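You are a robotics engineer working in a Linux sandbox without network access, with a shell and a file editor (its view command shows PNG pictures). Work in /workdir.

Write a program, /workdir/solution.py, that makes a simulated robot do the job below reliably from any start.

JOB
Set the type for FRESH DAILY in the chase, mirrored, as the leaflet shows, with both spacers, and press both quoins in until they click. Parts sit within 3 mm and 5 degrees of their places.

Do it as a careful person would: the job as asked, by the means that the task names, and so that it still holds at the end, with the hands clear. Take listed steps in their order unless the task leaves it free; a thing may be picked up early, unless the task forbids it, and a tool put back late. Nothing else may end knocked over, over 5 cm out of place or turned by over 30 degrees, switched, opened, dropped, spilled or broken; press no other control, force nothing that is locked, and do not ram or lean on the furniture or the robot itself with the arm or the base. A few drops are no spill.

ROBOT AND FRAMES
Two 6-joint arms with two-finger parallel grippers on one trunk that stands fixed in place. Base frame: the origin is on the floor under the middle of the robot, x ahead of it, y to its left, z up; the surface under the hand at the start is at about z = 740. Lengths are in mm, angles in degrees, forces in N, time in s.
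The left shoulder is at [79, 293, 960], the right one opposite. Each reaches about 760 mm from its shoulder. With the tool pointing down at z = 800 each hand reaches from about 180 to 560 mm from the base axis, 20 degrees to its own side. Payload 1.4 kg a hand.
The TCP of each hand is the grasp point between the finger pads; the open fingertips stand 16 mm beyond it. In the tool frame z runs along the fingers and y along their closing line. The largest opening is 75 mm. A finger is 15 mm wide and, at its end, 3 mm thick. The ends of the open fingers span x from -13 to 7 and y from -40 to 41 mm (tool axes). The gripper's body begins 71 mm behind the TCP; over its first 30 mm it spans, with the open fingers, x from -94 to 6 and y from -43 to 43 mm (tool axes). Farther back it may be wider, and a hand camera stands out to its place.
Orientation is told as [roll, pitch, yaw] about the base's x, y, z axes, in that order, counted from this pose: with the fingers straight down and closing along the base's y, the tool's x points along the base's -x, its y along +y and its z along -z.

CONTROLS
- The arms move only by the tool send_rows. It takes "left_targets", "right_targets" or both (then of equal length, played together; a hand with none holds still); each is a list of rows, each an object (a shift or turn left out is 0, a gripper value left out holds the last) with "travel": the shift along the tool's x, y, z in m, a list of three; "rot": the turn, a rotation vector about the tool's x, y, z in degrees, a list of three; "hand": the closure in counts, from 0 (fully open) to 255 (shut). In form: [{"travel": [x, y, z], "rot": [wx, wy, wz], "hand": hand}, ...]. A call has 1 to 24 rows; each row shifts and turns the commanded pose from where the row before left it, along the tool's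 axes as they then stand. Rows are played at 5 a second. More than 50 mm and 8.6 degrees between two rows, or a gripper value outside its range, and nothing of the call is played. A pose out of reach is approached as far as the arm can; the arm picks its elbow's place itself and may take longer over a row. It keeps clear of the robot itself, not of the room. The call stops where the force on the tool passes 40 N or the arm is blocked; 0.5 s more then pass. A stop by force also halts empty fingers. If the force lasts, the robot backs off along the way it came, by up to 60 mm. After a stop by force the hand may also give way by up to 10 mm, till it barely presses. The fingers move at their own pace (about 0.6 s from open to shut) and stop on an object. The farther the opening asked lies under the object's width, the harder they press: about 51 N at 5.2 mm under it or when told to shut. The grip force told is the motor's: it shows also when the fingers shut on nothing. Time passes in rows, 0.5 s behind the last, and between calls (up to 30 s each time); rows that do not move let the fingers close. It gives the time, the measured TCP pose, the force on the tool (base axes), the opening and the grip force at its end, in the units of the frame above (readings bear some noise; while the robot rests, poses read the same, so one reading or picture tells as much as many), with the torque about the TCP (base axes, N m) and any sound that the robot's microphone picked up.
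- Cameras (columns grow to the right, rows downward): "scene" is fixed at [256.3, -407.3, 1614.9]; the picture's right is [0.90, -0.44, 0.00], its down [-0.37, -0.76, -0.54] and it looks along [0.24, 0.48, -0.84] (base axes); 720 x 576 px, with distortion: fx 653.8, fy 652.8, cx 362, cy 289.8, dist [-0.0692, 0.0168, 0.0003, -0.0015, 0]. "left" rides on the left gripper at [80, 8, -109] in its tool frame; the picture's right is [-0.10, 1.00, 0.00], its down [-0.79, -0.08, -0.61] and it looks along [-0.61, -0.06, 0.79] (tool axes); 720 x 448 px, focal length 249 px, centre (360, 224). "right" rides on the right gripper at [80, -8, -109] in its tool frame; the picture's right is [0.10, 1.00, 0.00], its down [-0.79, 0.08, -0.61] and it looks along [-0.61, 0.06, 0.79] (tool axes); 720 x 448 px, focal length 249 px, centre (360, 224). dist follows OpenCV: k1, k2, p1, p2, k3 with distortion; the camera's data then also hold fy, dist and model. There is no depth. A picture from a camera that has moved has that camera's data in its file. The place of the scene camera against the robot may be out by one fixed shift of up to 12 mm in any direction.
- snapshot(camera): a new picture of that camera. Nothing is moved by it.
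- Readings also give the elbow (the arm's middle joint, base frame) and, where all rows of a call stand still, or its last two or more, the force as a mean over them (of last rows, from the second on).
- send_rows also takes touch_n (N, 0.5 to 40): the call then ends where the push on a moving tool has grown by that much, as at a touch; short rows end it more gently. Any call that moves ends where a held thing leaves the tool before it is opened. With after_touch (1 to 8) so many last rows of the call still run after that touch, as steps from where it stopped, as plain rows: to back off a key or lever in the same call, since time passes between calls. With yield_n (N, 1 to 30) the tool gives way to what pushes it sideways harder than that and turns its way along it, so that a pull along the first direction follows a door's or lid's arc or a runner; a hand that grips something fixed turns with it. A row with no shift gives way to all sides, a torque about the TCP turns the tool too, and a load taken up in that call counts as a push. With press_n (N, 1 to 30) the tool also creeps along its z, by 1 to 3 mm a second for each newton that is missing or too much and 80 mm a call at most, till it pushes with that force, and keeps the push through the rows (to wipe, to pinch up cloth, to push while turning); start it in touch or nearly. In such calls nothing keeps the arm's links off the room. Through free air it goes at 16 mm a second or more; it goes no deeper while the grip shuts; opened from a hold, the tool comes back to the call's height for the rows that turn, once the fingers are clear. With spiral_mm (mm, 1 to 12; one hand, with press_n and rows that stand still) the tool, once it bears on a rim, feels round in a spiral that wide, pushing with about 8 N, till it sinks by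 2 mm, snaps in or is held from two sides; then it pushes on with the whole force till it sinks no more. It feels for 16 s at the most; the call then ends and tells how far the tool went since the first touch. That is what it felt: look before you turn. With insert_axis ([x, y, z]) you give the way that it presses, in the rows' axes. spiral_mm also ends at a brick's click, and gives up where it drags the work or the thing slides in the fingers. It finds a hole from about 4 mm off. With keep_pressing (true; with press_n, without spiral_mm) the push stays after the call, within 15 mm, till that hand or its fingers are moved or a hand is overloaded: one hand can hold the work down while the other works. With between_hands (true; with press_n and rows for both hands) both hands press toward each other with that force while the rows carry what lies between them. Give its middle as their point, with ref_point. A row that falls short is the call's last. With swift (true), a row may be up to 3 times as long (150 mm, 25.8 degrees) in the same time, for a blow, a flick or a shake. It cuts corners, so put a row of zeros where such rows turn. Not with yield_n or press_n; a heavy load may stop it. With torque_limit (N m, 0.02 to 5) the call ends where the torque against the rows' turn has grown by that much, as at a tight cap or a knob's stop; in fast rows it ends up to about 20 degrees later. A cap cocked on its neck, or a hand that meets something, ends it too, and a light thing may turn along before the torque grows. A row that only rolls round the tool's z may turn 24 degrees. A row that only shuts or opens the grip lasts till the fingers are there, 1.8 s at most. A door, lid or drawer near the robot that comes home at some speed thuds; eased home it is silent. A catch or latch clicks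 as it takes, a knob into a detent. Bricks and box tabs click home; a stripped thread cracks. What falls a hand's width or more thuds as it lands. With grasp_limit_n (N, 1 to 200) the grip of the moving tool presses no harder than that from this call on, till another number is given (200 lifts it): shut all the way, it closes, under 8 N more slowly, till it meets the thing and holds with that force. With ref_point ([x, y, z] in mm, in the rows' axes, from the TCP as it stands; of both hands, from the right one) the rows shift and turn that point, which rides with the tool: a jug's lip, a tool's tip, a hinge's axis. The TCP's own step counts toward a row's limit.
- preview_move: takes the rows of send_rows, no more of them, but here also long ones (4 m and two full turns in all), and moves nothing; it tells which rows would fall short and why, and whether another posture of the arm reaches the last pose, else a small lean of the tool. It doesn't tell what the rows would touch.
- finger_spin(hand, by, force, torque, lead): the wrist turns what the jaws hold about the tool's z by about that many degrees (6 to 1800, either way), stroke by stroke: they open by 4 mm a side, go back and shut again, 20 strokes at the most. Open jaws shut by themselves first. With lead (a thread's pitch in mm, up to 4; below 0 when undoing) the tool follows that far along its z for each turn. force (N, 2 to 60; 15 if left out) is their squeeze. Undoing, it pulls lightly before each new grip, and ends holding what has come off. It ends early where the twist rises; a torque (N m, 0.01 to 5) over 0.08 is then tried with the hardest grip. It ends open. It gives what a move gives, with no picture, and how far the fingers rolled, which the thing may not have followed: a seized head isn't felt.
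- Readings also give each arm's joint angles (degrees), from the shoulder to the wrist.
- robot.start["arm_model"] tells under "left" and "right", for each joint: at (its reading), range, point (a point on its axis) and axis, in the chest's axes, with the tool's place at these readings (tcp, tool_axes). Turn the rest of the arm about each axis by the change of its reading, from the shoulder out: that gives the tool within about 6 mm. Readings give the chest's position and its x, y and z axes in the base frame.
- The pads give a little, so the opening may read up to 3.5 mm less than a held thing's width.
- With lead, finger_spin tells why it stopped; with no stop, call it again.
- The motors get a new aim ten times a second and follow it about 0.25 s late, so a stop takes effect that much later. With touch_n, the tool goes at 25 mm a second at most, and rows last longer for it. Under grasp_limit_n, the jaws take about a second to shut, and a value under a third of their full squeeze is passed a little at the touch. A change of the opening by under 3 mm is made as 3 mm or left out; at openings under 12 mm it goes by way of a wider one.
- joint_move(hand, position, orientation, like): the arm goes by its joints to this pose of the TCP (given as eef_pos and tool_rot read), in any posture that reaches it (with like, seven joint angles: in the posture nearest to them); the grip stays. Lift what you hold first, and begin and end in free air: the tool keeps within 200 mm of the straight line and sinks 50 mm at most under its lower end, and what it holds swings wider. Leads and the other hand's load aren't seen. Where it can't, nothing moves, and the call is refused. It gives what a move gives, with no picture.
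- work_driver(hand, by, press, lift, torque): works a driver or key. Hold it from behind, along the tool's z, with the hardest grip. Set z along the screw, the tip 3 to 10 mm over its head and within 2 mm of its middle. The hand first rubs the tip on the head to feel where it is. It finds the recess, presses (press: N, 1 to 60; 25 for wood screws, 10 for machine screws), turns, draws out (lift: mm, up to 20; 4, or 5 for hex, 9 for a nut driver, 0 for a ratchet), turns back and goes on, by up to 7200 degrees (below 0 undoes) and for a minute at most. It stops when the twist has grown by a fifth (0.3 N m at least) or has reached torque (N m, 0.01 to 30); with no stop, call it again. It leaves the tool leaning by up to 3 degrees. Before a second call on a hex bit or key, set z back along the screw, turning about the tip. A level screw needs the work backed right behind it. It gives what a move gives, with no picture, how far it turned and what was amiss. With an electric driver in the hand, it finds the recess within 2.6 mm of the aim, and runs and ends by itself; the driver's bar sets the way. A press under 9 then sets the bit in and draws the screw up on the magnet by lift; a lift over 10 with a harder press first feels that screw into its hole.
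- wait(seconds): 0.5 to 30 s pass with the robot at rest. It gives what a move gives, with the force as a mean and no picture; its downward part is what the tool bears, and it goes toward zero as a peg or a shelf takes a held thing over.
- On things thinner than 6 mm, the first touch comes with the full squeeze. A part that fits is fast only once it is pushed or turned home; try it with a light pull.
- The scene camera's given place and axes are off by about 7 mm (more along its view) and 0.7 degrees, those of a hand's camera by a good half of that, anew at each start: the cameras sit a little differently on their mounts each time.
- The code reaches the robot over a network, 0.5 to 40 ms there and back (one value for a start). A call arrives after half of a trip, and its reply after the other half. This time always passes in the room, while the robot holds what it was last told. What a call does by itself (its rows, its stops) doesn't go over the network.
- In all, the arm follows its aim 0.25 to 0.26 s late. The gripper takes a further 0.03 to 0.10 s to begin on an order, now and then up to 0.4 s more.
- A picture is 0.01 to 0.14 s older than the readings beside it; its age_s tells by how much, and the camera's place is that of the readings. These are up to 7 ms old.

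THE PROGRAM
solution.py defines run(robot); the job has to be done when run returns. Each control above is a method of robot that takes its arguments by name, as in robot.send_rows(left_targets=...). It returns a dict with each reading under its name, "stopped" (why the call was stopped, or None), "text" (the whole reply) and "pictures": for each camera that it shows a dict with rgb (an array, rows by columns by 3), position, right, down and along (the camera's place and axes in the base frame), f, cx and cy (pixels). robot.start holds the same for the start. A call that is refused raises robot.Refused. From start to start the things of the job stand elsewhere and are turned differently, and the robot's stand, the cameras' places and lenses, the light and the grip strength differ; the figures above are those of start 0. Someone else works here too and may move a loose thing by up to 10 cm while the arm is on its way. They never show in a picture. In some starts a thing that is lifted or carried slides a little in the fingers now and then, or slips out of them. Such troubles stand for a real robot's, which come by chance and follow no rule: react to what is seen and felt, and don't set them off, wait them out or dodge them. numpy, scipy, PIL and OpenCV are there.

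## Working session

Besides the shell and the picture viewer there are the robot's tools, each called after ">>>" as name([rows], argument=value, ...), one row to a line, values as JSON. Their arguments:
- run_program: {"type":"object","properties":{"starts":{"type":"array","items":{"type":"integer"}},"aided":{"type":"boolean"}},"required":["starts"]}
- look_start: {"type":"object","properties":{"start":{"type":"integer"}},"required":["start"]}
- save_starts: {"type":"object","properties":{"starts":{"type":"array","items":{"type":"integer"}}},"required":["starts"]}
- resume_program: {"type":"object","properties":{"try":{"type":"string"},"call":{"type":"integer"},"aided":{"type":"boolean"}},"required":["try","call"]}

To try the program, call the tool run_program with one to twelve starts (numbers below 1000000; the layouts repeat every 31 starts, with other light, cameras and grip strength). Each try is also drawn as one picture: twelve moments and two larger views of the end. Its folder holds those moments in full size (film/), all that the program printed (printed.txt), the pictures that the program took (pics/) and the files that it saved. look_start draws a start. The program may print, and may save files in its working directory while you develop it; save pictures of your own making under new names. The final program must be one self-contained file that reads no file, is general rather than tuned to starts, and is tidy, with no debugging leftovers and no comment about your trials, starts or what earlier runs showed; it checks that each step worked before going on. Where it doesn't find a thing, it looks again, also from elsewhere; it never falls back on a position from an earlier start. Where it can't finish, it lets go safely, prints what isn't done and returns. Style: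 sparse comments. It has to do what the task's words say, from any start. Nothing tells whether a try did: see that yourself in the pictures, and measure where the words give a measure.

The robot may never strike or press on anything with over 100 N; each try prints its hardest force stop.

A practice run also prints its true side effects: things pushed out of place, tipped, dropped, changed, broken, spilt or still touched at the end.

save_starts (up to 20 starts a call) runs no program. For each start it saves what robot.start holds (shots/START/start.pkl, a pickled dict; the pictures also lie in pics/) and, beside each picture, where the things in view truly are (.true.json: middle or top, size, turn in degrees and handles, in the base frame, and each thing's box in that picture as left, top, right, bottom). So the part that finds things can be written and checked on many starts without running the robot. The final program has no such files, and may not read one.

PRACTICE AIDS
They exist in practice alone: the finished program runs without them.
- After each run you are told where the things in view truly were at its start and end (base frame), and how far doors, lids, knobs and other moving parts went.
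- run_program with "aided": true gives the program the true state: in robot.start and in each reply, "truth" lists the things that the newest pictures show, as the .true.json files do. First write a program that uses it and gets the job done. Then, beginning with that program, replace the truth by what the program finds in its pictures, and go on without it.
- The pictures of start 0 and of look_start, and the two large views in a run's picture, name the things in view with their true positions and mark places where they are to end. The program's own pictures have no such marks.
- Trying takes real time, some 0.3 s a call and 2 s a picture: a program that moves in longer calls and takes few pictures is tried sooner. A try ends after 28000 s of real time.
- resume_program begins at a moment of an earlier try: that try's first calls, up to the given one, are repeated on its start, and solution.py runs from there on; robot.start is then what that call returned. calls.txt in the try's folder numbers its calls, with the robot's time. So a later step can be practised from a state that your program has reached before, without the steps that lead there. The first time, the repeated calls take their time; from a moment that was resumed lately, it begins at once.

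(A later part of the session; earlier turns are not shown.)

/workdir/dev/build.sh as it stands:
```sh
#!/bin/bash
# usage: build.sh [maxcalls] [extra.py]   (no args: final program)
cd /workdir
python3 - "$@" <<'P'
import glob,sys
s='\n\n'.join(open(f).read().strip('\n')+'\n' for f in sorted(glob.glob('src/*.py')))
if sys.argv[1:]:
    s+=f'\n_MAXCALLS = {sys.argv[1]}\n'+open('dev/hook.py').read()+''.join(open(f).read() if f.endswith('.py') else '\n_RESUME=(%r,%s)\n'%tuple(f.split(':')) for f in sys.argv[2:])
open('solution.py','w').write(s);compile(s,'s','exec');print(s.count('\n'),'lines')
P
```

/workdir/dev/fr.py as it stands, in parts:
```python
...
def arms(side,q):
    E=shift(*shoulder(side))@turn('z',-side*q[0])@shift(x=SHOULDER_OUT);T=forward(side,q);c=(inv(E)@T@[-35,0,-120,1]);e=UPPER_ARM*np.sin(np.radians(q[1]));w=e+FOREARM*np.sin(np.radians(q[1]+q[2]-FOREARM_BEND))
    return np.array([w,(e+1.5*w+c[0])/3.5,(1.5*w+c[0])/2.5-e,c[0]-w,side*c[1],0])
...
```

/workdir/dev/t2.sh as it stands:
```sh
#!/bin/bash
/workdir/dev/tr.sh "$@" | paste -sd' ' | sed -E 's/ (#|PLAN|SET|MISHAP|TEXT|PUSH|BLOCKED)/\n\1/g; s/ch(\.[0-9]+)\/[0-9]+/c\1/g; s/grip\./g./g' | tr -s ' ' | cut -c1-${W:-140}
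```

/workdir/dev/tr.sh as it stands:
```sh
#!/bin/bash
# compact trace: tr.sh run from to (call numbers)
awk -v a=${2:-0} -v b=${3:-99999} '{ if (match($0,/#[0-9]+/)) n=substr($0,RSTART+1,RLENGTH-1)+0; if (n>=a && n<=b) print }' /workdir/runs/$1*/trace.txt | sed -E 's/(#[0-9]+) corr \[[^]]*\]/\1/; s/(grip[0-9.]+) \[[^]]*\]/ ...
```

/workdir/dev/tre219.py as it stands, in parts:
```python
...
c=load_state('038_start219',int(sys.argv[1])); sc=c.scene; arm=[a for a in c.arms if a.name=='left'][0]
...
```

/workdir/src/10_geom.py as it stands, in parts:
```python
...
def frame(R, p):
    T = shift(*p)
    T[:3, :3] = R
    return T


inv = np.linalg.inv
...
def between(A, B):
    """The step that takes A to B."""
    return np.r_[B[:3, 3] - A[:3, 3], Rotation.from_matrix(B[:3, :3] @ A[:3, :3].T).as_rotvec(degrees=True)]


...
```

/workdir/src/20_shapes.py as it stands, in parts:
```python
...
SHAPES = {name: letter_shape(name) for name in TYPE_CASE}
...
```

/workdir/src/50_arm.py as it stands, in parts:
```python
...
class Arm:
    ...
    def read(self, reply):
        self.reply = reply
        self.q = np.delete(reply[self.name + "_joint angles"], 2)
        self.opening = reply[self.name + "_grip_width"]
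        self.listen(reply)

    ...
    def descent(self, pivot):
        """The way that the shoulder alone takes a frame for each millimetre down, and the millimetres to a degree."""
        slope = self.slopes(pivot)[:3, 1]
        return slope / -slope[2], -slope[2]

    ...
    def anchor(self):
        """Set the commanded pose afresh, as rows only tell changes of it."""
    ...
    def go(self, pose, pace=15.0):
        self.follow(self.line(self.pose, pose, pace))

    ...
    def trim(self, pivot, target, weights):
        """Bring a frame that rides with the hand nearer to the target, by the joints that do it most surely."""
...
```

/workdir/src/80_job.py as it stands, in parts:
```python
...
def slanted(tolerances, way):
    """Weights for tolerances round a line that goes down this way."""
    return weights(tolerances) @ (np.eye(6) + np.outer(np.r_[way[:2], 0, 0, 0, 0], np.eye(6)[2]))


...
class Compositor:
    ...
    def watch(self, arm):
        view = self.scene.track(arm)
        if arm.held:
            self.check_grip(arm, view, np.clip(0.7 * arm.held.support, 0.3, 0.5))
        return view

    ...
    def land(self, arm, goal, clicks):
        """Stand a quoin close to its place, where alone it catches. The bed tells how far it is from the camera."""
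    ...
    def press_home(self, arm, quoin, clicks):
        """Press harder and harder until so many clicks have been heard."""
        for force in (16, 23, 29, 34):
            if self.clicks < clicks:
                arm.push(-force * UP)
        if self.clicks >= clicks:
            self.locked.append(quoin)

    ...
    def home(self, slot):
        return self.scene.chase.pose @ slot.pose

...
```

```bash
cd /workdir && python3 dev/tre219.py 695 | tr -d ','; W=130 dev/t2.sh 038_start219 787 900 | cut -c1-130 | head -70
```

```text
758 q [32.7 64.7 46.9 41.6 101.8 32.0] corr [0.0 -0.0 -0.0 0.0 0.0 -0.0] ch 0.75 g 0.65 [-0.0 0.0 -0.1] at [-1.5 0.8 17.5 -0.0 -0.9 -0.0]
760 q [32.6 64.6 46.9 41.6 101.9 34.0] corr [-0.9 -1.0 -1.6 -0.1 0.2 -0.3] ch 0.75 g 0.65 [0.0 0.0 -0.0] at [-1.6 -0.8 17.4 -0.9 -0.9 1.6]
762 q [32.6 64.5 47.0 41.6 101.9 34.0] corr [0.1 -0.1 -0.0 -0.0 -0.1 0.0] ch 0.78 g 0.66 [-0.0 0.0 -0.0] at [-1.5 -0.9 17.4 -0.9 -1.0 1.7]
764 q [32.6 64.5 47.0 41.6 101.9 34.0] corr [-0.1 -0.3 0.0 -0.0 0.0 -0.0] ch 0.77 g 0.66 [-0.0 0.0 0.0] at [-1.5 -0.9 17.4 -0.9 -1.0 1.7]
766 q [32.5 64.6 46.8 41.7 101.8 33.2] corr [-0.3 -0.1 0.1 0.0 0.0 0.1] ch 0.76 g 0.66 [-0.0 -0.0 -0.0] at [-1.6 -0.5 17.4 -0.6 -0.9 1.1]
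768 q [32.5 64.4 47.2 41.5 101.9 33.7] corr [0.3 -0.4 0.0 -0.0 -0.1 -0.1] ch 0.77 g 0.66 [0.0 0.0 0.0] at [-1.5 -0.9 17.5 -0.9 -1.0 1.5]
770 q [32.5 65.9 47.0 41.5 101.6 33.8] corr [0.4 0.1 1.2 0.1 0.1 -0.1] ch 0.84 g 0.62 [-0.0 0.0 -0.4] at [-4.6 0.3 6.0 -0.4 -0.2 1.3]
772 q [32.5 66.4 47.2 40.4 101.5 32.1] corr [-0.2 -0.3 0.5 -0.1 0.0 0.0] ch 0.83 g 0.62 [-0.0 0.0 -0.1] at [-3.0 0.6 1.5 0.0 -0.6 -0.1]
774 q [32.5 66.3 46.9 40.1 101.7 32.1] corr [-0.4 -0.0 -1.8 0.1 0.1 -0.0] ch 0.77 g 0.62 [-0.1 -0.0 -0.2] at [-0.8 -0.3 2.0 -0.1 -1.2 -0.0]
777 q [32.5 66.2 46.9 40.3 101.6 32.2] corr [0.6 0.3 0.8 -0.1 -0.2 0.0] ch 0.82 g 0.62 [-0.0 0.0 -0.1] at [-0.7 -0.4 3.5 -0.2 -1.4 -0.1]
783 q [32.5 66.2 46.5 40.5 101.6 32.1] corr [-1.0 0.1 -1.1 -0.0 0.2 -0.0] ch 0.80 g 0.61 [-0.0 0.0 -0.0] at [-0.4 -0.4 4.7 -0.3 -1.5 -0.1]
785 q [32.5 66.1 46.7 41.4 101.2 32.1] corr [0.5 -0.3 0.1 0.1 0.0 -0.1] ch 0.83 g 0.62 [-0.0 0.0 -0.0] at [-4.7 0.9 3.3 0.1 -0.4 -0.3]
787 q [32.5 66.1 46.8 41.4 101.3 32.4] corr [-0.1 0.1 -0.1 -0.0 0.1 0.0] ch 0.85 g 0.63 [0.0 0.0 0.0] at [-4.7 0.7 3.4 -0.1 -0.3 -0.0]
789 q [32.5 65.7 46.6 41.3 101.3 32.6] corr [0.0 0.3 0.2 -0.1 -0.1 0.1] ch 0.80 g 0.61 [-0.0 -0.0 0.0] at [-2.8 -0.5 8.2 -0.5 -1.0 0.2]
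792 q [32.5 66.3 46.9 41.7 100.6 32.6] corr [0.0 -0.2 0.3 0.1 0.1 -0.0] ch 0.86 g 0.61 [-0.1 -0.0 -0.5] at [-8.5 1.0 0.2 -0.2 0.0 -0.1]
799 q [32.4 65.0 47.3 41.6 100.7 32.5] corr [0.2 -0.6 -0.2 0.1 -0.1 0.0] ch 0.82 g 0.64 [0.0 0.0 -0.2] at [-5.6 -0.8 10.6 -0.6 -1.1 -0.1]
801 q [32.3 70.1 37.5 47.0 100.5 32.2] corr [-1.4 0.2 1.6 -0.2 -0.3 0.1] ch 0.72 g 0.60 [0.0 0.0 0.2] at [0.6 -4.6 11.2 -0.4 -0.6 -0.2]
803 q [32.3 70.4 36.8 47.3 100.6 32.2] corr [-0.8 -0.0 0.4 -0.1 0.1 0.0] ch 0.71 g 0.61 [0.0 0.0 0.1] at [0.6 -4.6 11.2 -0.4 -0.5 -0.1]
805 q [32.3 70.3 37.1 46.8 100.5 31.9] corr [-0.6 0.1 0.2 -0.0 -0.0 -0.1] ch 0.74 g 0.61 [-0.0 -0.0 0.0] at [0.8 -4.4 11.2 -0.5 -0.7 -0.5]
807 q [32.2 70.5 36.7 47.1 100.4 31.9] corr [0.5 -0.5 -0.0 0.0 -0.0 -0.1] ch 0.62 g 0.61 [-0.0 -0.0 -0.0] at [1.6 -4.7 11.2 -0.5 -0.7 -0.5]
809 q [32.2 70.5 36.8 46.8 100.4 31.9] corr [-0.2 0.5 0.4 -0.0 -0.0 0.1] ch 0.72 g 0.62 [0.0 -0.0 0.0] at [1.9 -4.5 11.1 -0.6 -0.8 -0.5]
812 q [32.2 70.0 37.5 46.6 100.4 31.9] corr [0.7 0.2 -1.9 0.1 0.0 -0.0] ch 0.72 g 0.61 [0.0 0.0 -0.0] at [2.0 -4.4 11.1 -0.6 -0.8 -0.5]
818 q [32.1 69.4 38.5 46.4 100.4 31.9] corr [-0.1 -0.4 -0.5 -0.1 0.1 -0.0] ch 0.75 g 0.59 [-0.1 -0.0 -0.2] at [0.6 -3.0 11.1 -0.5 -0.7 -0.4]
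820 q [32.1 69.4 38.0 47.0 100.4 32.1] corr [-0.3 0.2 -1.9 0.0 0.0 0.0] ch 0.78 g 0.60 [0.0 -0.0 -0.1] at [-0.0 -2.5 11.2 -0.5 -0.7 -0.2]
822 q [32.1 69.2 37.9 48.9 100.4 32.2] corr [0.8 -0.4 1.6 0.1 -0.1 -0.0] ch 0.79 g 0.61 [0.0 -0.0 -0.0] at [-5.4 0.8 13.9 0.4 0.5 -0.1]
824 q [32.2 69.3 37.3 48.4 100.4 32.2] corr [-0.9 0.6 0.3 -0.1 0.1 0.0] ch 0.69 g 0.62 [-0.0 -0.0 -0.0] at [-2.3 -1.3 17.0 -0.2 -0.2 -0.1]
827 q [32.1 70.7 37.9 48.4 99.8 32.2] corr [0.9 -0.3 0.5 0.0 -0.0 -0.1] ch 0.81 g 0.64 [-0.1 -0.0 -0.4] at [-8.3 1.2 0.6 0.5 1.3 -0.4]
832 q [32.1 70.2 38.0 48.4 99.9 32.3] corr [-0.2 -0.0 -0.7 0.1 0.1 -0.0] ch 0.84 g 0.65 [-0.0 -0.0 -0.1] at [-7.3 0.6 4.3 0.3 0.9 -0.3]
834 q [32.1 70.5 38.2 46.6 100.9 32.3] corr [-0.3 0.4 0.2 -0.2 -0.1 0.0] ch 0.79 g 0.62 [-0.1 -0.0 -0.7] at [-1.0 0.2 2.1 0.2 -1.4 0.0]
836 q [32.1 70.2 38.0 46.9 100.9 32.5] corr [0.3 -0.2 0.1 -0.1 -0.1 0.1] ch 0.77 g 0.62 [-0.1 -0.0 -0.3] at [-0.0 -0.3 6.1 -0.0 -2.0 0.3]
839 q [32.1 70.6 37.9 46.9 100.6 32.5] corr [0.2 0.2 0.8 0.1 -0.1 -0.0] ch 0.78 g 0.63 [-0.0 -0.0 -0.1] at [-0.9 -0.1 3.1 -0.0 -1.7 0.3]
846 q [32.0 70.7 37.1 47.5 100.7 32.5] corr [-0.7 0.1 -1.2 0.0 0.1 0.1] ch 0.80 g 0.63 [0.0 -0.0 -0.0] at [-0.2 0.2 5.3 0.0 -1.8 0.4]
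848 q [32.0 70.4 37.2 48.6 100.1 32.4] corr [0.9 -0.1 0.4 0.2 -0.0 -0.0] ch 0.79 g 0.63 [0.0 -0.0 -0.0] at [-4.0 1.0 6.9 0.3 -0.8 0.1]
850 q [32.0 70.8 36.3 49.2 100.2 33.0] corr [-1.0 0.3 -0.0 -0.1 0.0 -0.2] ch 0.82 g 0.64 [0.0 -0.0 0.0] at [-4.8 0.8 7.0 0.1 -0.7 0.5]
852 q [32.0 70.3 37.1 48.3 100.1 32.3] corr [0.0 0.1 -0.9 0.0 0.2 0.1] ch 0.80 g 0.63 [-0.0 -0.0 -0.0] at [-3.8 0.3 7.0 -0.0 -0.8 -0.0]
855 q [32.0 70.9 37.5 48.6 99.5 32.3] corr [1.0 -0.5 0.9 -0.1 -0.3 0.0] ch 0.80 g 0.62 [-0.0 -0.0 -0.4] at [-7.9 1.3 0.4 0.1 -0.2 -0.2]
857 q [32.0 70.4 38.4 48.0 99.5 32.3] corr [-0.2 -0.0 -0.7 -0.0 0.1 -0.0] ch 0.82 g 0.62 [-0.1 -0.0 -0.2] at [-7.9 1.3 0.3 0.0 -0.5 -0.2]
the picture does not show what it should
859 q [31.6 76.8 20.5 53.9 98.6 32.3] corr [0.0 0.0 0.0 0.0 0.0 0.0] ch 0.07 g 0.62 [0.0 0.0 0.0] at [16.6 -18.8 28.7 -2.6 -4.6 -1.2]

#787 look right t=866 corr [-1.8 -.2 -.6 -.2 -.2 0] P7 q7 c8 n 3 STATE 787
PLAN quoin left w18 tilt 20/0>20/0 from [417 -123 752.] to [516.2 -4.1 760] 
#791 look left t=877 corr [.4 0 -.8 .4 -.2 0] P7 q8 c8 n 3 
#795 c.78 steer miss .2 [.5 0 -.2 -.1 0 .3] 
#797 c.74 steer miss .5 [0 .3 -.5 0 -.1 .3] 
#801 look left t=889 corr [-1.2 -2.7 .5 .1 -.1 -.2] c9 n 2 g.64 at [-27.2 -69.6 39.2 .8 .1 0] 
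#803 c.86 g.67 at [-24 -69.6 18.7 .3 -.2 .1] steer miss .3 [.8 -.3 -.7 -.3 .2 -.1] jog [0 0 0 -.4 0 .9] [0 -.1 0 0 .2 .9] 
#805 c.88 g.67 at [-23.7 -70.3 18.4 .1 -.4 .8] jog [0 0 0 -.2 0 .3] [0 0 0 -.3 0 .3] 
#807 c.87 g.66 at [-22.3 -71.5 18.7 -.3 -.7 1.2] jog [0 0 0 0 -.3 -1.1] [0 0 0 -.1 -.3 -1] 
#809 c.87 g.66 at [-22.6 -71.5 18.7 -.2 -.6 .3] jog [0 1.4 0 0 0 0] [0 1.8 .2 -.5 0 .1] 
#811 c.90 g.70 at [-25.5 -69.3 2.9 .6 0 .3] jog [0 0 0 -.6 0 -.8] [0 -.1 -.1 -.2 0 -.7] 
#813 c.90 g.70 at [-24.7 -69.4 3.2 .6 -.3 -.3] jog [0 0 0 -.3 .2 .2] [0 .1 -.1 -.3 .1 .2] 
#815 c.92 g.68 at [-23.1 -70.5 3.3 .3 -.6 -.1] steer miss .7 [-.1 .6 -1.3 -.3 .6 .1] 
PUSH [0 0 -7.] read [2.1 -.8 9.3] moved [-3.6 -.1 -6.6 .2 1 -.2] 
#818 c.86 g.69 at [-25.5 -69.4 -.2 .6 -.2 -.2] jog [0 -.3 0 0 0 0] [0 0 0 0 .1 0] jog [0 -.3 0 0 0 0] [0 0 -.1 0 0 0] jog [0 -.3 0
#824 c.93 g.70 at [-24.2 -70 3.1 .4 -.7 -.1] jog [0 0 0 -.7 .4 0] [0 0 0 -.9 .5 0] 
#826 c.93 g.61 at [-19.7 -70.9 3.7 .2 -1.7 0] jog [0 0 0 0 -.4 -.8] [-.1 .1 -.1 0 -.2 -1] 
#828 c.95 g.59 at [-19.7 -70.5 3.6 .5 -1.7 -.9] jog [0 0 0 .3 -.1 .8] [0 -.1 .2 .3 0 .8] 
#830 c.95 g.64 at [-21.1 -70.1 3.3 .5 -1.2 -.3] steer miss .4 [.2 -.6 0 -.4 1.2 .3] 
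PUSH [0 0 -7.] read [4.3 -2.7 9.3] moved [-2.3 -1 -6.7 0 .6 -.2] 
#833 c.91 g.68 at [-21.4 -70.4 .5 .3 -1.3 -.3] jog [0 -.3 0 0 0 0] [0 0 -.1 .1 .1 0] jog [0 -.3 0 0 0 0] [0 0 0 0 0 .] jog [0 -.3 
#839 c.90 g.69 at [-20.8 -70.6 1.7 .2 -1.3 -.3] jog [0 -.3 0 .4 -.2 0] [0 0 -.1 .2 -.2 0] 
#841 c.92 g.69 at [-21.4 -70.5 1.9 .2 -1.2 -.3] jog [0 -.2 0 .2 -.1 0] [0 -.1 0 0 0 0] 
#843 c.93 g.69 at [-21.2 -70.8 2.6 .1 -1 -.3] jog [0 -.2 0 .3 -.1 0] [0 0 -.1 .6 0 0] 
#845 c.89 g.73 at [-23 -69.6 2.6 .4 -.8 -.3] steer miss 1.0 [1.2 -1 1.4 -.3 .8 .3] 
PUSH [0 0 -7.] read [3.2 -2.3 9.7] moved [-2.4 -.2 -6.8 0 .8 -.2] 
#848 c.92 g.71 at [-24.4 -69.6 -.7 .4 -.6 -.4] jog [0 -.3 0 0 0 0] [0 0 -.1 0 0 0] jog [0 -.3 0 0 0 0] [0 -.1 0 0 0 -.1] jog [0 -.
#854 c.88 g.73 at [-19.8 -72.1 13.5 -.4 -1.8 -.4] 
#856 c.93 g.69 at [-18.5 -73.5 10.2 0 -.8 0] 
#858 c.90 g.69 at [-18.5 -73.6 10.3 0 -.6 0] 
#860 c.91 g.71 at [-18.4 -73.5 10.3 -.3 -.6 0] 
#862 c.93 g.71 at [-18.3 -73.5 10.1 -.3 -.7 0] 
#864 c.92 g.71 at [-18.2 -73.5 10.1 -.4 -.7 0] steer miss 3.6 [-2.1 2.8 -7.3 .4 .7 0] 
PUSH [0 0 -7.] read [1.2 -2.6 13] moved [-2.3 -.7 -2.4 0 .5 -.2] 
#867 c.91 g.70 at [-18.4 -73.4 9.8 -.4 -.7 0] jog [0 -.3 0 0 0 0] [0 0 -.2 .1 0 0] jog [0 -.3 0 0 0 0] [0 -.1 .2 -.1 0 0] jog [0 -
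#872 c.93 g.71 at [-18.9 -72.7 10.4 -.4 -.8 .1] jog [0 -.4 0 1.6 -.4 0] [0 .1 0 1.2 -.5 0] 
#874 c.91 g.67 at [-24.7 -70.2 8.6 0 .5 0] jog [0 -.5 0 .3 0 0] [-.1 -.1 0 .1 .1 0] 
#876 c.90 g.69 at [-25.2 -69.7 8.2 .1 .6 0] jog [0 -.6 0 0 -.3 -.8] [0 -.1 .1 -.1 -.3 -.8] 
#878 c.87 g.70 at [-25.2 -69.7 8.3 .1 .7 -.8] jog [0 -.6 0 .2 0 .6] [0 -.4 .2 .1 .1 .5] 
#880 c.92 g.68 at [-25.6 -69.6 10.5 0 .7 -.4] jog [0 -.3 0 0 0 .3] [0 .1 .2 -.1 0 .3] 
#882 c.91 g.69 at [-25.7 -69.7 10.3 -.1 .7 -.1] steer miss 1.5 [1.1 -.9 3 .1 -.7 .1] 
PUSH [0 0 -7.] read [5.6 -4.4 12.3] moved [-1.5 .3 -6.7 .1 .4 -.1] 
#885 c.92 g.63 at [-25.2 -69.6 8.2 -.2 1.3 -.1] 
PUSH [0 0 -16.] read [-3.4 1.5 17.6] moved [-.9 .4 -10 -.1 .5 -.1] 
PUSH [0 0 -23.] read [2.7 -2.4 26.2] moved [-4.8 .6 -9.7 .4 1.3 -.2] 
PUSH [0 0 -29.] read [3.6 -3.8 29.9] moved [-6 2.2 -19.5 .7 1.9 -.2] 
PUSH [0 0 -34.] read [8.5 -6.7 35.9] moved [-6.6 2.3 -17.4 .9 1.8 -.4] 
#899 look left t=981 corr [-.2 0 -1 .1 .1 .1] c9 n 2
SET s[-.9 -53.1 -.2]8 l[-.1 19.4 .1]10 F[28 -34.9 .1]7 R[27.5 -10.7 .3]8 E[28 13.9 .1]8 S[27.9 37.9 2.2]7 H[27.7 64.5 -.7]7 D[-27.
```

```bash
cd /workdir && cat >> dev/tre219.py <<'P'
    if '857' in f:
        class PP(pickle.Pickler):
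            def persistent_id(s,o):
                if isinstance(o,R): return 'robot'
                if isinstance(o,Shape):
                    for k,v in SHAPES.items():
                        if v is o: return 'S'+k
                if isinstance(o,type) and globals().get(o.__name__) is o: return 'C'+o.__name__
        for a in c.arms: a.robot=arm.robot
        PP(open(f'{run}/state802.pkl','wb')).dump(c); break
P
python3 dev/tre219.py 695 | tail -1; cat > dev/x_land.py <<'P'

def _work(c):
    arm = c.arms[0] if c.arms[0].name == 'left' else c.arms[1]
    for a in c.arms: a.read(a.robot.start)
    arm.anchor(); c.watch(arm)
    try: c.land(arm, c.home(c.slots[-2]), 1); c.press_home(arm, arm.held, 1)
    except Mishap as e: print(e)
    print('clicks', c.clicks)
Compositor.work = _work
P
bash dev/build.sh 900 037_start219:802 dev/x_land.py
```

```text
857 q [32.0, 70.4, 38.4, 48.0, 99.5, 32.3] corr [-0.2, -0.0, -0.7, -0.0, 0.1, -0.0] ch 0.82 g 0.62 [-0.1, -0.0, -0.2] at [-7.9, 1.3, 0.3, 0.0, -0.5, -0.2]
2254 lines
```

>>> resume_program(try="037_start219", call=802, aided=true)

```text
start 219: the program ran to its end; ended at 878 s after 32 calls; force stops 0; side effects: type quoin0 is still touched; picture: runs/041_start219/film.png
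truly, at the start (base frame, mm): letter f block middle [474.0, -149.0, 754.0], turned 57.0 degrees; letter r block middle [591.0, 364.0, 754.0], turned -93.0 degrees; letter e block middle [440.0, 14.0, 754.0], turned 149.0 degrees; letter s block middle [410.0, 241.0, 754.0], turned 108.0 degrees; letter h block middle [373.0, -32.0, 754.0], turned -137.0 degrees; letter d block middle [338.0, 323.0, 754.0], turned -86.0 degrees; letter a block middle [663.0, 276.0, 754.0], turned 97.0 degrees; letter i block middle [314.0, 2.0, 754.0], turned 58.0 degrees; letter l block middle [353.0, 245.0, 754.0], turned -103.0 degrees; letter y block middle [640.0, 213.0, 754.0], turned -11.0 degrees; long spacer middle [595.0, -56.0, 746.0], turned 29.0 degrees; short spacer middle [364.0, 89.0, 746.0], turned 20.0 degrees; spring quoin middle [443.0, 174.0, 749.0], turned 66.0 degrees; spring quoin middle [414.0, -109.0, 749.0], turned 130.0 degrees; letter t block middle [420.0, 307.0, 754.0], turned -96.0 degrees; letter p block middle [345.0, -98.0, 754.0], turned -90.0 degrees
truly, at the end (base frame, mm): letter f block middle [568.0, 37.0, 762.0], turned -90.0 degrees; letter r block middle [568.0, 61.0, 762.0], turned -90.0 degrees; letter e block middle [568.0, 86.0, 762.0], turned -90.0 degrees; letter s block middle [568.0, 110.0, 762.0], turned -90.0 degrees; letter h block middle [568.0, 136.0, 762.0], turned 90.0 degrees; letter d block middle [513.0, 40.0, 762.0], turned -90.0 degrees; letter a block middle [513.0, 68.0, 762.0], turned -90.0 degrees; letter i block middle [513.0, 90.0, 762.0], turned 90.0 degrees; letter l block middle [513.0, 109.0, 762.0], turned -90.0 degrees; letter y block middle [512.0, 135.0, 762.0], turned -90.0 degrees; long spacer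 middle [541.0, 92.0, 754.0], turned 90.0 degrees; short spacer middle [539.0, 19.0, 754.0], turned 90.0 degrees; spring quoin middle [563.0, 2.0, 760.0], turned 90.0 degrees; spring quoin middle [414.0, -109.0, 749.0], turned 130.0 degrees; leaflet middle [778.0, 18.0, 873.0], turned -90.0 degrees; letter p block middle [345.0, -98.0, 754.0], turned -90.0 degrees
clicks 1
cpu 8
```

```bash
cd /workdir && W=150 dev/t2.sh 041_start219 800 900; python3 - <<'P'
import pickle,numpy as np
np.set_printoptions(suppress=True,precision=1,linewidth=200)
J=pickle.load(open('runs/041_start219/log.pkl','rb'))['J']
for n,name,s,cmds,q,neu,fr,F in J: print(n,'cmd',cmds[-1]-s,'got',q-s,F[:3])
P
```

```text
#804 c.82 g.62 at [15.6 -69 1 0 -.5 -.2] 
PUSH [0 0 -7.] read [9.2 -6.3 11.7] moved [-2 -1.3 -5.3 0 .6 -.3] 
#807 c.80 g.62 at [17.9 -70.4 7.5 -.4 -1.1 -.2] jog [0 -.3 0 0 0 0] [-.1 .1 0 .4 0 0] jog [0 -.3 0 0 0 0] [-.1 .2 .4 -.4 -.1 0] jog [0 -.3 0 0 0 0] [.
#811 c.81 g.62 at [16.9 -70.4 6.7 -.5 -.9 -.3] jog [0 -.4 0 -.6 .8 0] [0 .3 -.5 -.6 .7 0] 
#813 c.79 g.63 at [20.5 -70.3 6.2 -.4 -1.9 -.1] jog [0 -.5 0 0 0 -.5] [0 -.4 .5 -.2 0 -.6] 
#815 c.76 g.64 at [21.1 -70.1 8.7 -.4 -2.1 -.5] steer miss 1.1 [.6 -.4 2.2 .4 2.1 .5] 
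PUSH [0 0 -7.] read [5 -3 9.9] moved [-5.8 -.4 -12.1 .1 1.6 -.3] 
#818 c.83 g.63 at [17.1 -69.3 1.5 -.2 -.7 -.7] jog [0 -.3 0 0 0 0] [0 .1 -.3 .3 0 0] jog [0 -.3 0 0 0 0] [0 .1 0 -.1 0 0] jog [0 -.3 0 0 0 0] [0 -.3 .
#823 c.85 g.63 at [15.9 -69 2.8 -.3 -.6 -.8] jog [0 0 0 -1.5 .9 .3] [0 .4 -.2 -1.9 1.1 .3] 
#825 c.79 g.51 at [23.9 -70.2 2.1 -.6 -3 -.1] jog [0 -.3 0 .3 -.2 0] [0 -.5 .6 -.1 -.2 -.1] 
#827 c.80 g.58 at [23.5 -70.1 3.8 -.7 -3.5 -.1] jog [0 0 0 0 -.3 -.4] [0 0 .2 -.1 -.1 -.3] 
#829 c.81 g.59 at [23.2 -70.1 3.7 -.7 -3.7 -.5] steer miss 1.2 [.1 -.5 1.3 .8 3.7 .5] 
PUSH [0 0 -7.] read [9.2 -4.8 11] moved [-2.2 -.3 -5.5 -.1 .7 -.2] 
#832 c.78 g.62 at [21.7 -70 2 -.6 -3 -.5] 
TEXT 833 None ["left joints allow a turn about the tool's z of: [150.0, -80.0]", 'heard: snap'] 
PUSH [0 0 -16.] read [4.8 -3.3 17.9] moved [-4 -.1 -10.3 .2 1 -.3]
805 cmd [-0.   4.6  2.2  2.9 -1.5  0. ] got [ 0.1  0.8 -0.5  0.2 -0.4  0. ] [ 9.2 -6.3 11.7]
806 cmd [-0.  -0.2 -0.2 -0.1 -0.1  0.1] got [ 0.  -1.2  0.2 -0.1  0.3  0. ] [-11.4   7.5  -1.3]
808 cmd [-0.  -0.5 -0.2 -0.1 -0.1  0.1] got [-0.1  0.1  0.   0.4  0.   0. ] [ 7.8 -5.6 -1.4]
809 cmd [-0.  -0.5 -0.2 -0.1 -0.1  0.1] got [-0.1  0.2  0.4 -0.4 -0.1  0. ] [10.8 -7.5 -0.9]
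810 cmd [-0.  -0.5 -0.2 -0.1 -0.1  0.1] got [ 0.1 -0.9  0.8 -0.6  0.   0. ] [-8.3  5.4 -0.8]
812 cmd [-0.  -0.6 -0.2 -1.9  1.6  0.1] got [ 0.   0.3 -0.5 -0.6  0.7  0. ] [ 9.2 -5.7 -0.1]
814 cmd [-0.  -0.7 -0.2 -0.1 -0.1 -0.4] got [ 0.  -0.4  0.5 -0.2  0.  -0.6] [ 0.9 -1.1 -0.3]
816 cmd [-0.   4.6  2.2  3.2 -1.5  0. ] got [ 0.1  1.   0.4  0.  -0.8  0.1] [ 5.  -3.   9.9]
817 cmd [-0.  -0.2 -0.2 -0.1 -0.1  0.1] got [-0.1 -0.7  0.5 -0.3  0.2  0. ] [-10.9   6.1  -0.7]
819 cmd [-0.  -0.5 -0.2 -0.1 -0.1  0.1] got [ 0.   0.1 -0.3  0.3  0.   0. ] [ 9.1 -7.  -0.5]
820 cmd [-0.  -0.5 -0.2 -0.1 -0.1  0.1] got [ 0.   0.1  0.  -0.1  0.   0. ] [12.9 -8.7  1.3]
821 cmd [-0.  -0.5 -0.2 -0.1 -0.1  0.1] got [ 0.  -0.3  0.3 -0.1  0.   0. ] [ 5.9 -3.6  1. ]
822 cmd [-0.  -0.5 -0.2 -0.1 -0.1  0.1] got [ 0.  -0.9  1.6 -0.8 -0.1  0. ] [-8.6  5.3 -1.8]
824 cmd [-0.  -0.2 -0.2 -2.7  1.7  0.4] got [ 0.   0.4 -0.2 -1.9  1.1  0.3] [ 9.2 -6.4  1.2]
826 cmd [-0.  -0.5 -0.2  0.2 -0.3  0.1] got [ 0.  -0.5  0.6 -0.1 -0.2 -0.1] [ 5.4 -3.6  0. ]
828 cmd [-0.  -0.2 -0.2 -0.1 -0.4 -0.3] got [ 0.   0.   0.2 -0.1 -0.1 -0.3] [ 0.   0.2 -0.9]
830 cmd [-0.   4.6  2.2  3.4 -1.6  0. ] got [ 0.   0.6 -0.1  0.1 -0.5  0. ] [ 9.2 -4.8 11. ]
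831 cmd [-0.  -0.2 -0.2 -0.1 -0.1  0.1] got [-0.1 -0.7  0.5 -0.2  0.2  0. ] [-8.8  3.8 -0.1]
833 cmd [-0.   8.2  4.2  6.4 -2.2 -0.1] got [ 0.1  0.9  0.3 -0.2 -0.4  0. ] [ 4.8 -3.3 17.9]
834 cmd [-0.  -0.2 -0.2 -0.1 -0.1  0.1] got [ 0.1 -1.3  1.2 -1.1  0.5  0. ] [-14.   10.1  -1.4]
```

```bash
cd /workdir && cat > dev/x_land.py <<'P'

def _work(c):
    arm = c.arms[0] if c.arms[0].name == 'left' else c.arms[1]
    for a in c.arms: a.read(a.robot.start)
    arm.command = arm.q + arm.neutral; c.watch(arm)
    quoin, goal = arm.held, c.home(c.slots[-2])
    error = goal[:3, 3] - quoin.place; way = arm.descent(quoin.pose)[0]
    aim = frame(goal[:3, :3], quoin.place + (*error[:2], 0) - 3.5 * way)
    try:
        if _MODE == 'go': arm.go(aim @ inv(quoin.pose) @ arm.pose, 6)
        else: arm.trim(quoin.pose, aim, slanted([0.8, 1.5, 2, 3, 3, 2], way))
        c.watch(arm)
    except Mishap as e: print(e)
    for n,name,s,cmds,q,neu,fr,F in _J: print(n,'cmd',cmds[-1]-s,'got',q-s,F[:3])
    print(between(goal, quoin.pose))
Compositor.work = _work
_MODE = 'go'
P
bash dev/build.sh 900 037_start219:802 dev/x_land.py
```

```text
2262 lines
```

>>> resume_program(try="037_start219", call=802, aided=true)

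```text
start 219: the program ran to its end; ended at 846 s after 3 calls; force stops 0; side effects: type quoin0 is still touched; picture: runs/042_start219/film.png
truly, at the start (base frame, mm): letter f block middle [474.0, -149.0, 754.0], turned 57.0 degrees; letter r block middle [591.0, 364.0, 754.0], turned -93.0 degrees; letter e block middle [440.0, 14.0, 754.0], turned 149.0 degrees; letter s block middle [410.0, 241.0, 754.0], turned 108.0 degrees; letter h block middle [373.0, -32.0, 754.0], turned -137.0 degrees; letter d block middle [338.0, 323.0, 754.0], turned -86.0 degrees; letter a block middle [663.0, 276.0, 754.0], turned 97.0 degrees; letter i block middle [314.0, 2.0, 754.0], turned 58.0 degrees; letter l block middle [353.0, 245.0, 754.0], turned -103.0 degrees; letter y block middle [640.0, 213.0, 754.0], turned -11.0 degrees; long spacer middle [595.0, -56.0, 746.0], turned 29.0 degrees; short spacer middle [364.0, 89.0, 746.0], turned 20.0 degrees; spring quoin middle [443.0, 174.0, 749.0], turned 66.0 degrees; spring quoin middle [414.0, -109.0, 749.0], turned 130.0 degrees; letter t block middle [420.0, 307.0, 754.0], turned -96.0 degrees; letter p block middle [345.0, -98.0, 754.0], turned -90.0 degrees
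truly, at the end (base frame, mm): letter f block middle [568.0, 37.0, 762.0], turned -90.0 degrees; letter r block middle [568.0, 61.0, 762.0], turned -90.0 degrees; letter e block middle [568.0, 86.0, 762.0], turned -90.0 degrees; letter s block middle [568.0, 110.0, 762.0], turned -90.0 degrees; letter h block middle [568.0, 136.0, 762.0], turned 90.0 degrees; letter d block middle [513.0, 40.0, 762.0], turned -90.0 degrees; letter a block middle [513.0, 68.0, 762.0], turned -90.0 degrees; letter i block middle [513.0, 90.0, 762.0], turned 90.0 degrees; letter l block middle [513.0, 109.0, 762.0], turned -90.0 degrees; letter y block middle [512.0, 135.0, 762.0], turned -90.0 degrees; long spacer middle [541.0, 92.0, 754.0], turned 90.0 degrees; short spacer middle [539.0, 19.0, 754.0], turned 90.0 degrees; spring quoin middle [562.0, 2.0, 761.0], turned 90.0 degrees; spring quoin middle [414.0, -109.0, 749.0], turned 130.0 degrees; leaflet middle [778.0, 18.0, 873.0], turned -90.0 degrees; letter p block middle [345.0, -98.0, 754.0], turned -90.0 degrees
the picture does not show what it should
804 cmd [ -0.8  10.4 -19.2  11.   -1.3  -0. ] got [ -0.3   7.8 -20.5   6.9  -0.4   0. ] [-6.1  2.2  6.5]
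[ 20.6 -17.5  30.2  -3.3  -5.4  -0.1]
cpu 2
```

```bash
cd /workdir && sed -i "s/_MODE = 'go'/_MODE = 'trim'/" dev/x_land.py && bash dev/build.sh 900 037_start219:802 dev/x_land.py; grep -n "def forward" -B14 -A50 src/10_geom.py | cut -d- -f2- | cut -c1-150; python3 - <<'P'
import pickle,glob,numpy as np
for r in sorted(glob.glob('runs/03[0258]_start*/log.pkl')):
    J=pickle.load(open(r,'rb'))['J']; e=np.array([j[4][2] for j in J]); print(r[5:-8],round(e.min()),(e<35).sum(),end=' | ')
P
```

```text
2262 lines

# ---------------------------------------------------------------- arm kinematics

SIDE = {"left": 1.0, "right": -1.0}
DOWN = np.diag([-1.0, 1.0, -1.0, 1.0])
UPPER_ARM, FOREARM, FOREARM_BEND, WRIST_DROP, SHOULDER_OUT = 264.0, 252.24, 13.76, 74.0, 20.0
WRIST_TO_TCP = np.array([44.0, 0.0, 166.3])
JOINT_RANGE = np.array([[-148, -88, 2, -88, 2, -118], [173, 118, 175, 88, 178, 118]], float)


def shoulder(side):
    return np.array([60.0, 300.0 * side, 960.0])


100:def forward(side, q):
    return (shift(*shoulder(side)) @ turn("z", -side * q[..., 0]) @ shift(x=SHOULDER_OUT)
            @ turn("y", q[..., 1]) @ shift(z=UPPER_ARM)
            @ turn("y", q[..., 2] - FOREARM_BEND) @ shift(z=FOREARM)
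            @ turn("y", q[..., 3] + FOREARM_BEND - 180) @ shift(z=-WRIST_DROP)
            @ turn("x", side * (q[..., 4] - 90)) @ turn("z", side * q[..., 5]) @ DOWN @ shift(*WRIST_TO_TCP))


def inverse(side, T):
    """Joint angles for tool poses, and how much farther the arm could stretch."""
    wrist = T[..., :3, 3] - T[..., :3, :3] @ WRIST_TO_TCP - shoulder(side)
    azimuth = heading(wrist)
    local = turn("z", -azimuth) @ T
    pitch = np.arctan2(-local[..., 0, 2], -local[..., 2, 2])
    swing = np.degrees(np.arcsin(np.clip(local[..., 1, 2], -1, 1)))
    roll = heading((turn("x", -swing) @ turn("y", -np.degrees(pitch)) @ local @ DOWN)[..., :3, 0])
    out = norm(wrist[..., :2]) - SHOULDER_OUT + WRIST_DROP * np.sin(pitch)
    up = wrist[..., 2] + WRIST_DROP * np.cos(pitch)
    span = np.hypot(out, up)
    bend = np.arccos(np.clip((span ** 2 - UPPER_ARM ** 2 - FOREARM ** 2) / (2 * UPPER_ARM * FOREARM), -1, 1))
    lift = np.degrees(np.arctan2(out, up) - np.arctan2(FOREARM * np.sin(bend), UPPER_ARM + FOREARM * np.cos(bend)))
    elbow = np.degrees(bend) + FOREARM_BEND
    q = [-side * azimuth, lift, elbow, np.degrees(pitch) + 180 - lift - elbow, 90 + side * swing, side * roll]
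    return np.stack(q, -1), UPPER_ARM + FOREARM - span


def jacobian(side, q, tool=np.eye(4)):
    """Step of a frame that rides with the tool for one degree of each joint."""
    poses = forward(side, q + np.vstack([np.zeros(6), 0.01 * np.eye(6)])) @ tool
    return np.array([between(poses[0], T) for T in poses[1:]]).T * 100


030_start32 38 0 | 030_start34 36 0 | 030_start37 42 0 | 030_start51 33 1 | 030_start54 32 3 | 030_start57 27 4 | 032_start34 37 0 | 032_start38 38 0 | 032_start39 35 1 | 032_start54 14 35 | 032_start55 38 0 | 032_start57 13 12 | 032_start60 34 6 | 032_start63 25 6 | 035_start113 31 12 | 035_start144 38 0 | 035_start175 17 16 | 035_start206 32 7 | 035_start51 31 7 | 035_start82 35 0 | 038_start219 38 0 | 038_start221 38 0 | 
```

>>> resume_program(try="037_start219", call=802, aided=true)

```text
start 219: the program ran to its end; ended at 846 s after 3 calls; force stops 0; side effects: type quoin0 is still touched; picture: runs/043_start219/film.png
truly, at the start (base frame, mm): letter f block middle [474.0, -149.0, 754.0], turned 57.0 degrees; letter r block middle [591.0, 364.0, 754.0], turned -93.0 degrees; letter e block middle [440.0, 14.0, 754.0], turned 149.0 degrees; letter s block middle [410.0, 241.0, 754.0], turned 108.0 degrees; letter h block middle [373.0, -32.0, 754.0], turned -137.0 degrees; letter d block middle [338.0, 323.0, 754.0], turned -86.0 degrees; letter a block middle [663.0, 276.0, 754.0], turned 97.0 degrees; letter i block middle [314.0, 2.0, 754.0], turned 58.0 degrees; letter l block middle [353.0, 245.0, 754.0], turned -103.0 degrees; letter y block middle [640.0, 213.0, 754.0], turned -11.0 degrees; long spacer middle [595.0, -56.0, 746.0], turned 29.0 degrees; short spacer middle [364.0, 89.0,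 746.0], turned 20.0 degrees; spring quoin middle [443.0, 174.0, 749.0], turned 66.0 degrees; spring quoin middle [414.0, -109.0, 749.0], turned 130.0 degrees; letter t block middle [420.0, 307.0, 754.0], turned -96.0 degrees; letter p block middle [345.0, -98.0, 754.0], turned -90.0 degrees
truly, at the end (base frame, mm): letter f block middle [568.0, 37.0, 762.0], turned -90.0 degrees; letter r block middle [568.0, 61.0, 762.0], turned -90.0 degrees; letter e block middle [568.0, 86.0, 762.0], turned -90.0 degrees; letter s block middle [568.0, 110.0, 762.0], turned -90.0 degrees; letter h block middle [568.0, 136.0, 762.0], turned 90.0 degrees; letter d block middle [513.0, 40.0, 762.0], turned -90.0 degrees; letter a block middle [513.0, 68.0, 762.0], turned -90.0 degrees; letter i block middle [513.0, 90.0, 762.0], turned 90.0 degrees; letter l block middle [513.0, 109.0, 762.0], turned -90.0 degrees; letter y block middle [512.0, 135.0, 762.0], turned -90.0 degrees; long spacer middle [541.0, 92.0, 754.0], turned 90.0 degrees; short spacer middle [540.0, 19.0, 754.0], turned 90.0 degrees; spring quoin middle [563.0, 2.0, 762.0], turned 90.0 degrees; spring quoin middle [414.0, -109.0, 749.0], turned 130.0 degrees; leaflet middle [778.0, 18.0, 873.0], turned -90.0 degrees; letter p block middle [345.0, -98.0, 754.0], turned -90.0 degrees
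804 cmd [-0.  -0.4 -0.2 -3.   1.8 -0.1] got [ 0.   0.   0.  -1.2  0.9  0.1] [-4.7  2.7 -0.2]
[-1.3  0.1  2.6 -0.2 -2.6  0.1]
cpu 2
```

```bash
cd /workdir && bash dev/build.sh; python3 - <<'P'
import pickle,glob,numpy as np
np.set_printoptions(suppress=True,precision=1,linewidth=200)
for r in ('032_start54','032_start57','035_start175','032_start63','030_start57','035_start113'):
    J=pickle.load(open(f'runs/{r}/log.pkl','rb'))['J']; T=open(f'runs/{r}/trace.txt').read().split('\n')
    print(r)
    for n,name,s,cmds,q,neu,fr,F in J:
        if q[2]<33 and q[2]<s[2]-2:
            i=next((i for i,l in enumerate(T) if any(f'#{n+k} ' in l for k in (1,2,3))),0)
            plan=next((l for l in T[i::-1] if l.startswith(('PLAN','STATE'))),'')
            print('  ',n,len(cmds),s[2],'>',q[2],'cmd',(cmds[-1]-s)[1:4],F[:3].round(),plan[:22],'|',' '.join(T[i].split())[:150])
P
```

```text
2152 lines
032_start54
   243 3 36.0 > 31.3 cmd [ 3.2 -0.2 -0.1] [-13.  -6.   2.] PLAN short spacer righ | #244 corr [ 0.3 0.1 0.9 0.1 -0.1 -0. ] ch0.91/297 grip0.41 [ 0. -0.1 -0.2] at [ 2. -50.7 9.3 -1.8 -1.7 0. ] F [-13. -6. 2.]
   245 3 31.3 > 28.9 cmd [-0.6 -0.2  2.7] [ 2.  0. -0.] PLAN short spacer righ | #246 corr [-1.1 0.4 -0.8 -0. 0.1 0.1] ch0.91/286 grip0.41 [-0.1 -0.1 -0. ] at [ -2.8 -53. 11.9 -2.4 -0.4 0.1] F [ 2. 0. -0.]
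   277 3 23.4 > 20.8 cmd [-0.3 -0.2  0.4] [-7. -4.  2.] PLAN short spacer righ | #278 corr [ 0.2 -2.7 1.5 0.1 -0. -0.4] ch0.93/322 grip0.54 [-0. 0.2 0.2] at [ 10.5 -53.3 37.6 0.8 -2.1 -0.7] F [-7. -4. 2.]
   281 3 19.9 > 17.1 cmd [-0.3 -0.2 -0.1] [-1. -1. -0.] PLAN short spacer righ | #282 corr [-1.8 1.5 -0.4 0.1 0.1 0.2] ch0.91/299 grip0.47 [-0. -0.1 -0.2] at [ 4.6 -51.1 18.7 1.4 -0.4 0.2] F [-1. -1. -0.]
   289 3 16.9 > 13.6 cmd [-0.3 -0.2 -1.8] [ 0. -0. -3.] PLAN short spacer righ | #290 corr [ 9.5 3.5 12.1 1. -2.5 -0.1] ch0.93/301 grip0.37 [-0. -0. -0.] at [ 6.1 -50.2 7.8 1.2 -1.4 -0. ] F [ 0. -0. -3.]
   305 1 18.7 > 14.0 cmd [ 0.  -0.1  0.5] [ 0.  0. -0.] PLAN short spacer righ | #306 look right t=235 corr [-0.1 -1.2 -1.3 -0.1 0.1 0. ] q6 L8 Y8 R6 I7 c9 n 14
032_start57
   911 5 37.4 > 19.7 cmd [ 13.4 -21.6  13.2] [-8. -1.  3.] PLAN quoin right w18 t | #912 corr [-3.3 -2.5 -0.6 -0.2 -0. 0.1] ch0.63/107 grip0.74 [-0. -0.1 0.1] at [ 33.6 -66.4 11.2 0.7 -2.4 0.2] F [-8. -1. 3.]
   921 6 19.5 > 15.6 cmd [5.7 1.7 4.2] [-1. -0. 12.] PLAN quoin right w18 t | #923 corr [ 9.2 2.3 15.6 1. -2.8 -0. ] ch0.73/157 grip0.70 [-0.1 0. -0.4] at [ 25.5 -70.2 -1.7 0.1 -1.5 0. ] F [-1. -0. -1.]
   922 1 15.6 > 12.8 cmd [ 0.6 -0.9  0.7] [-1. -0. -1.] PLAN quoin right w18 t | #923 corr [ 9.2 2.3 15.6 1. -2.8 -0. ] ch0.73/157 grip0.70 [-0.1 0. -0.4] at [ 25.5 -70.2 -1.7 0.1 -1.5 0. ] F [-1. -0. -1.]
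035_start175
   1104 15 75.3 > 29.1 cmd [ 14.8 -45.6  18.5] [10.  1. -0.] PLAN quoin right w38 t | #1105 look right t=1123 corr [-1.3 -0.8 -0.1 -0.8 -0.2 -0.3] P8 c7 n 2
   1108 4 30.3 > 28.1 cmd [-2.2 -1.8 -0.3] [ 8.  1. -3.] PLAN quoin right w38 t | #1109 corr [-1.5 -0.3 -0.9 0. 0.1 0.1] ch0.75/129 grip0.73 [-0. 0.1 0.1] at [-24.4 -71.2 15.2 -0. 0.4 0. ] F [ 8. 1. -3.]
   1123 8 25.6 > 18.5 cmd [ -1.5 -12.4  11.8] [-3.  0. -1.] PLAN quoin right w38 t | #1126 look right t=1143 corr [-2.6 -0.5 -1.1 -0.1 -0.1 0. ] c7 n 2
032_start63
   247 8 39.2 > 27.3 cmd [  2.4 -13.   12.3] [-12.  -4.  -1.] PLAN R right w26 tilt  | #250 look right t=280 corr [-0.1 -0.4 0.7 -0.1 -0.2 -0. ] D7 I7 c8 n 12
030_start57
   1004 8 38.4 > 27.6 cmd [ -2.9 -10.2  10.8] [-0.  0. -1.] PLAN quoin right w18 t | #1007 look right t=1004 corr [-1.3 -0.8 -0.9 0.3 -0.2 0.1] c7 n 3
035_start113
   166 8 39.7 > 31.4 cmd [-3.3 -9.3 10.4] [ 0. -0. -4.] PLAN short spacer righ | #169 look right t=145 corr [-1.2 0.2 -0.3 -0.2 0.1 -0. ] S7 E7 q9 c9 n 14
```

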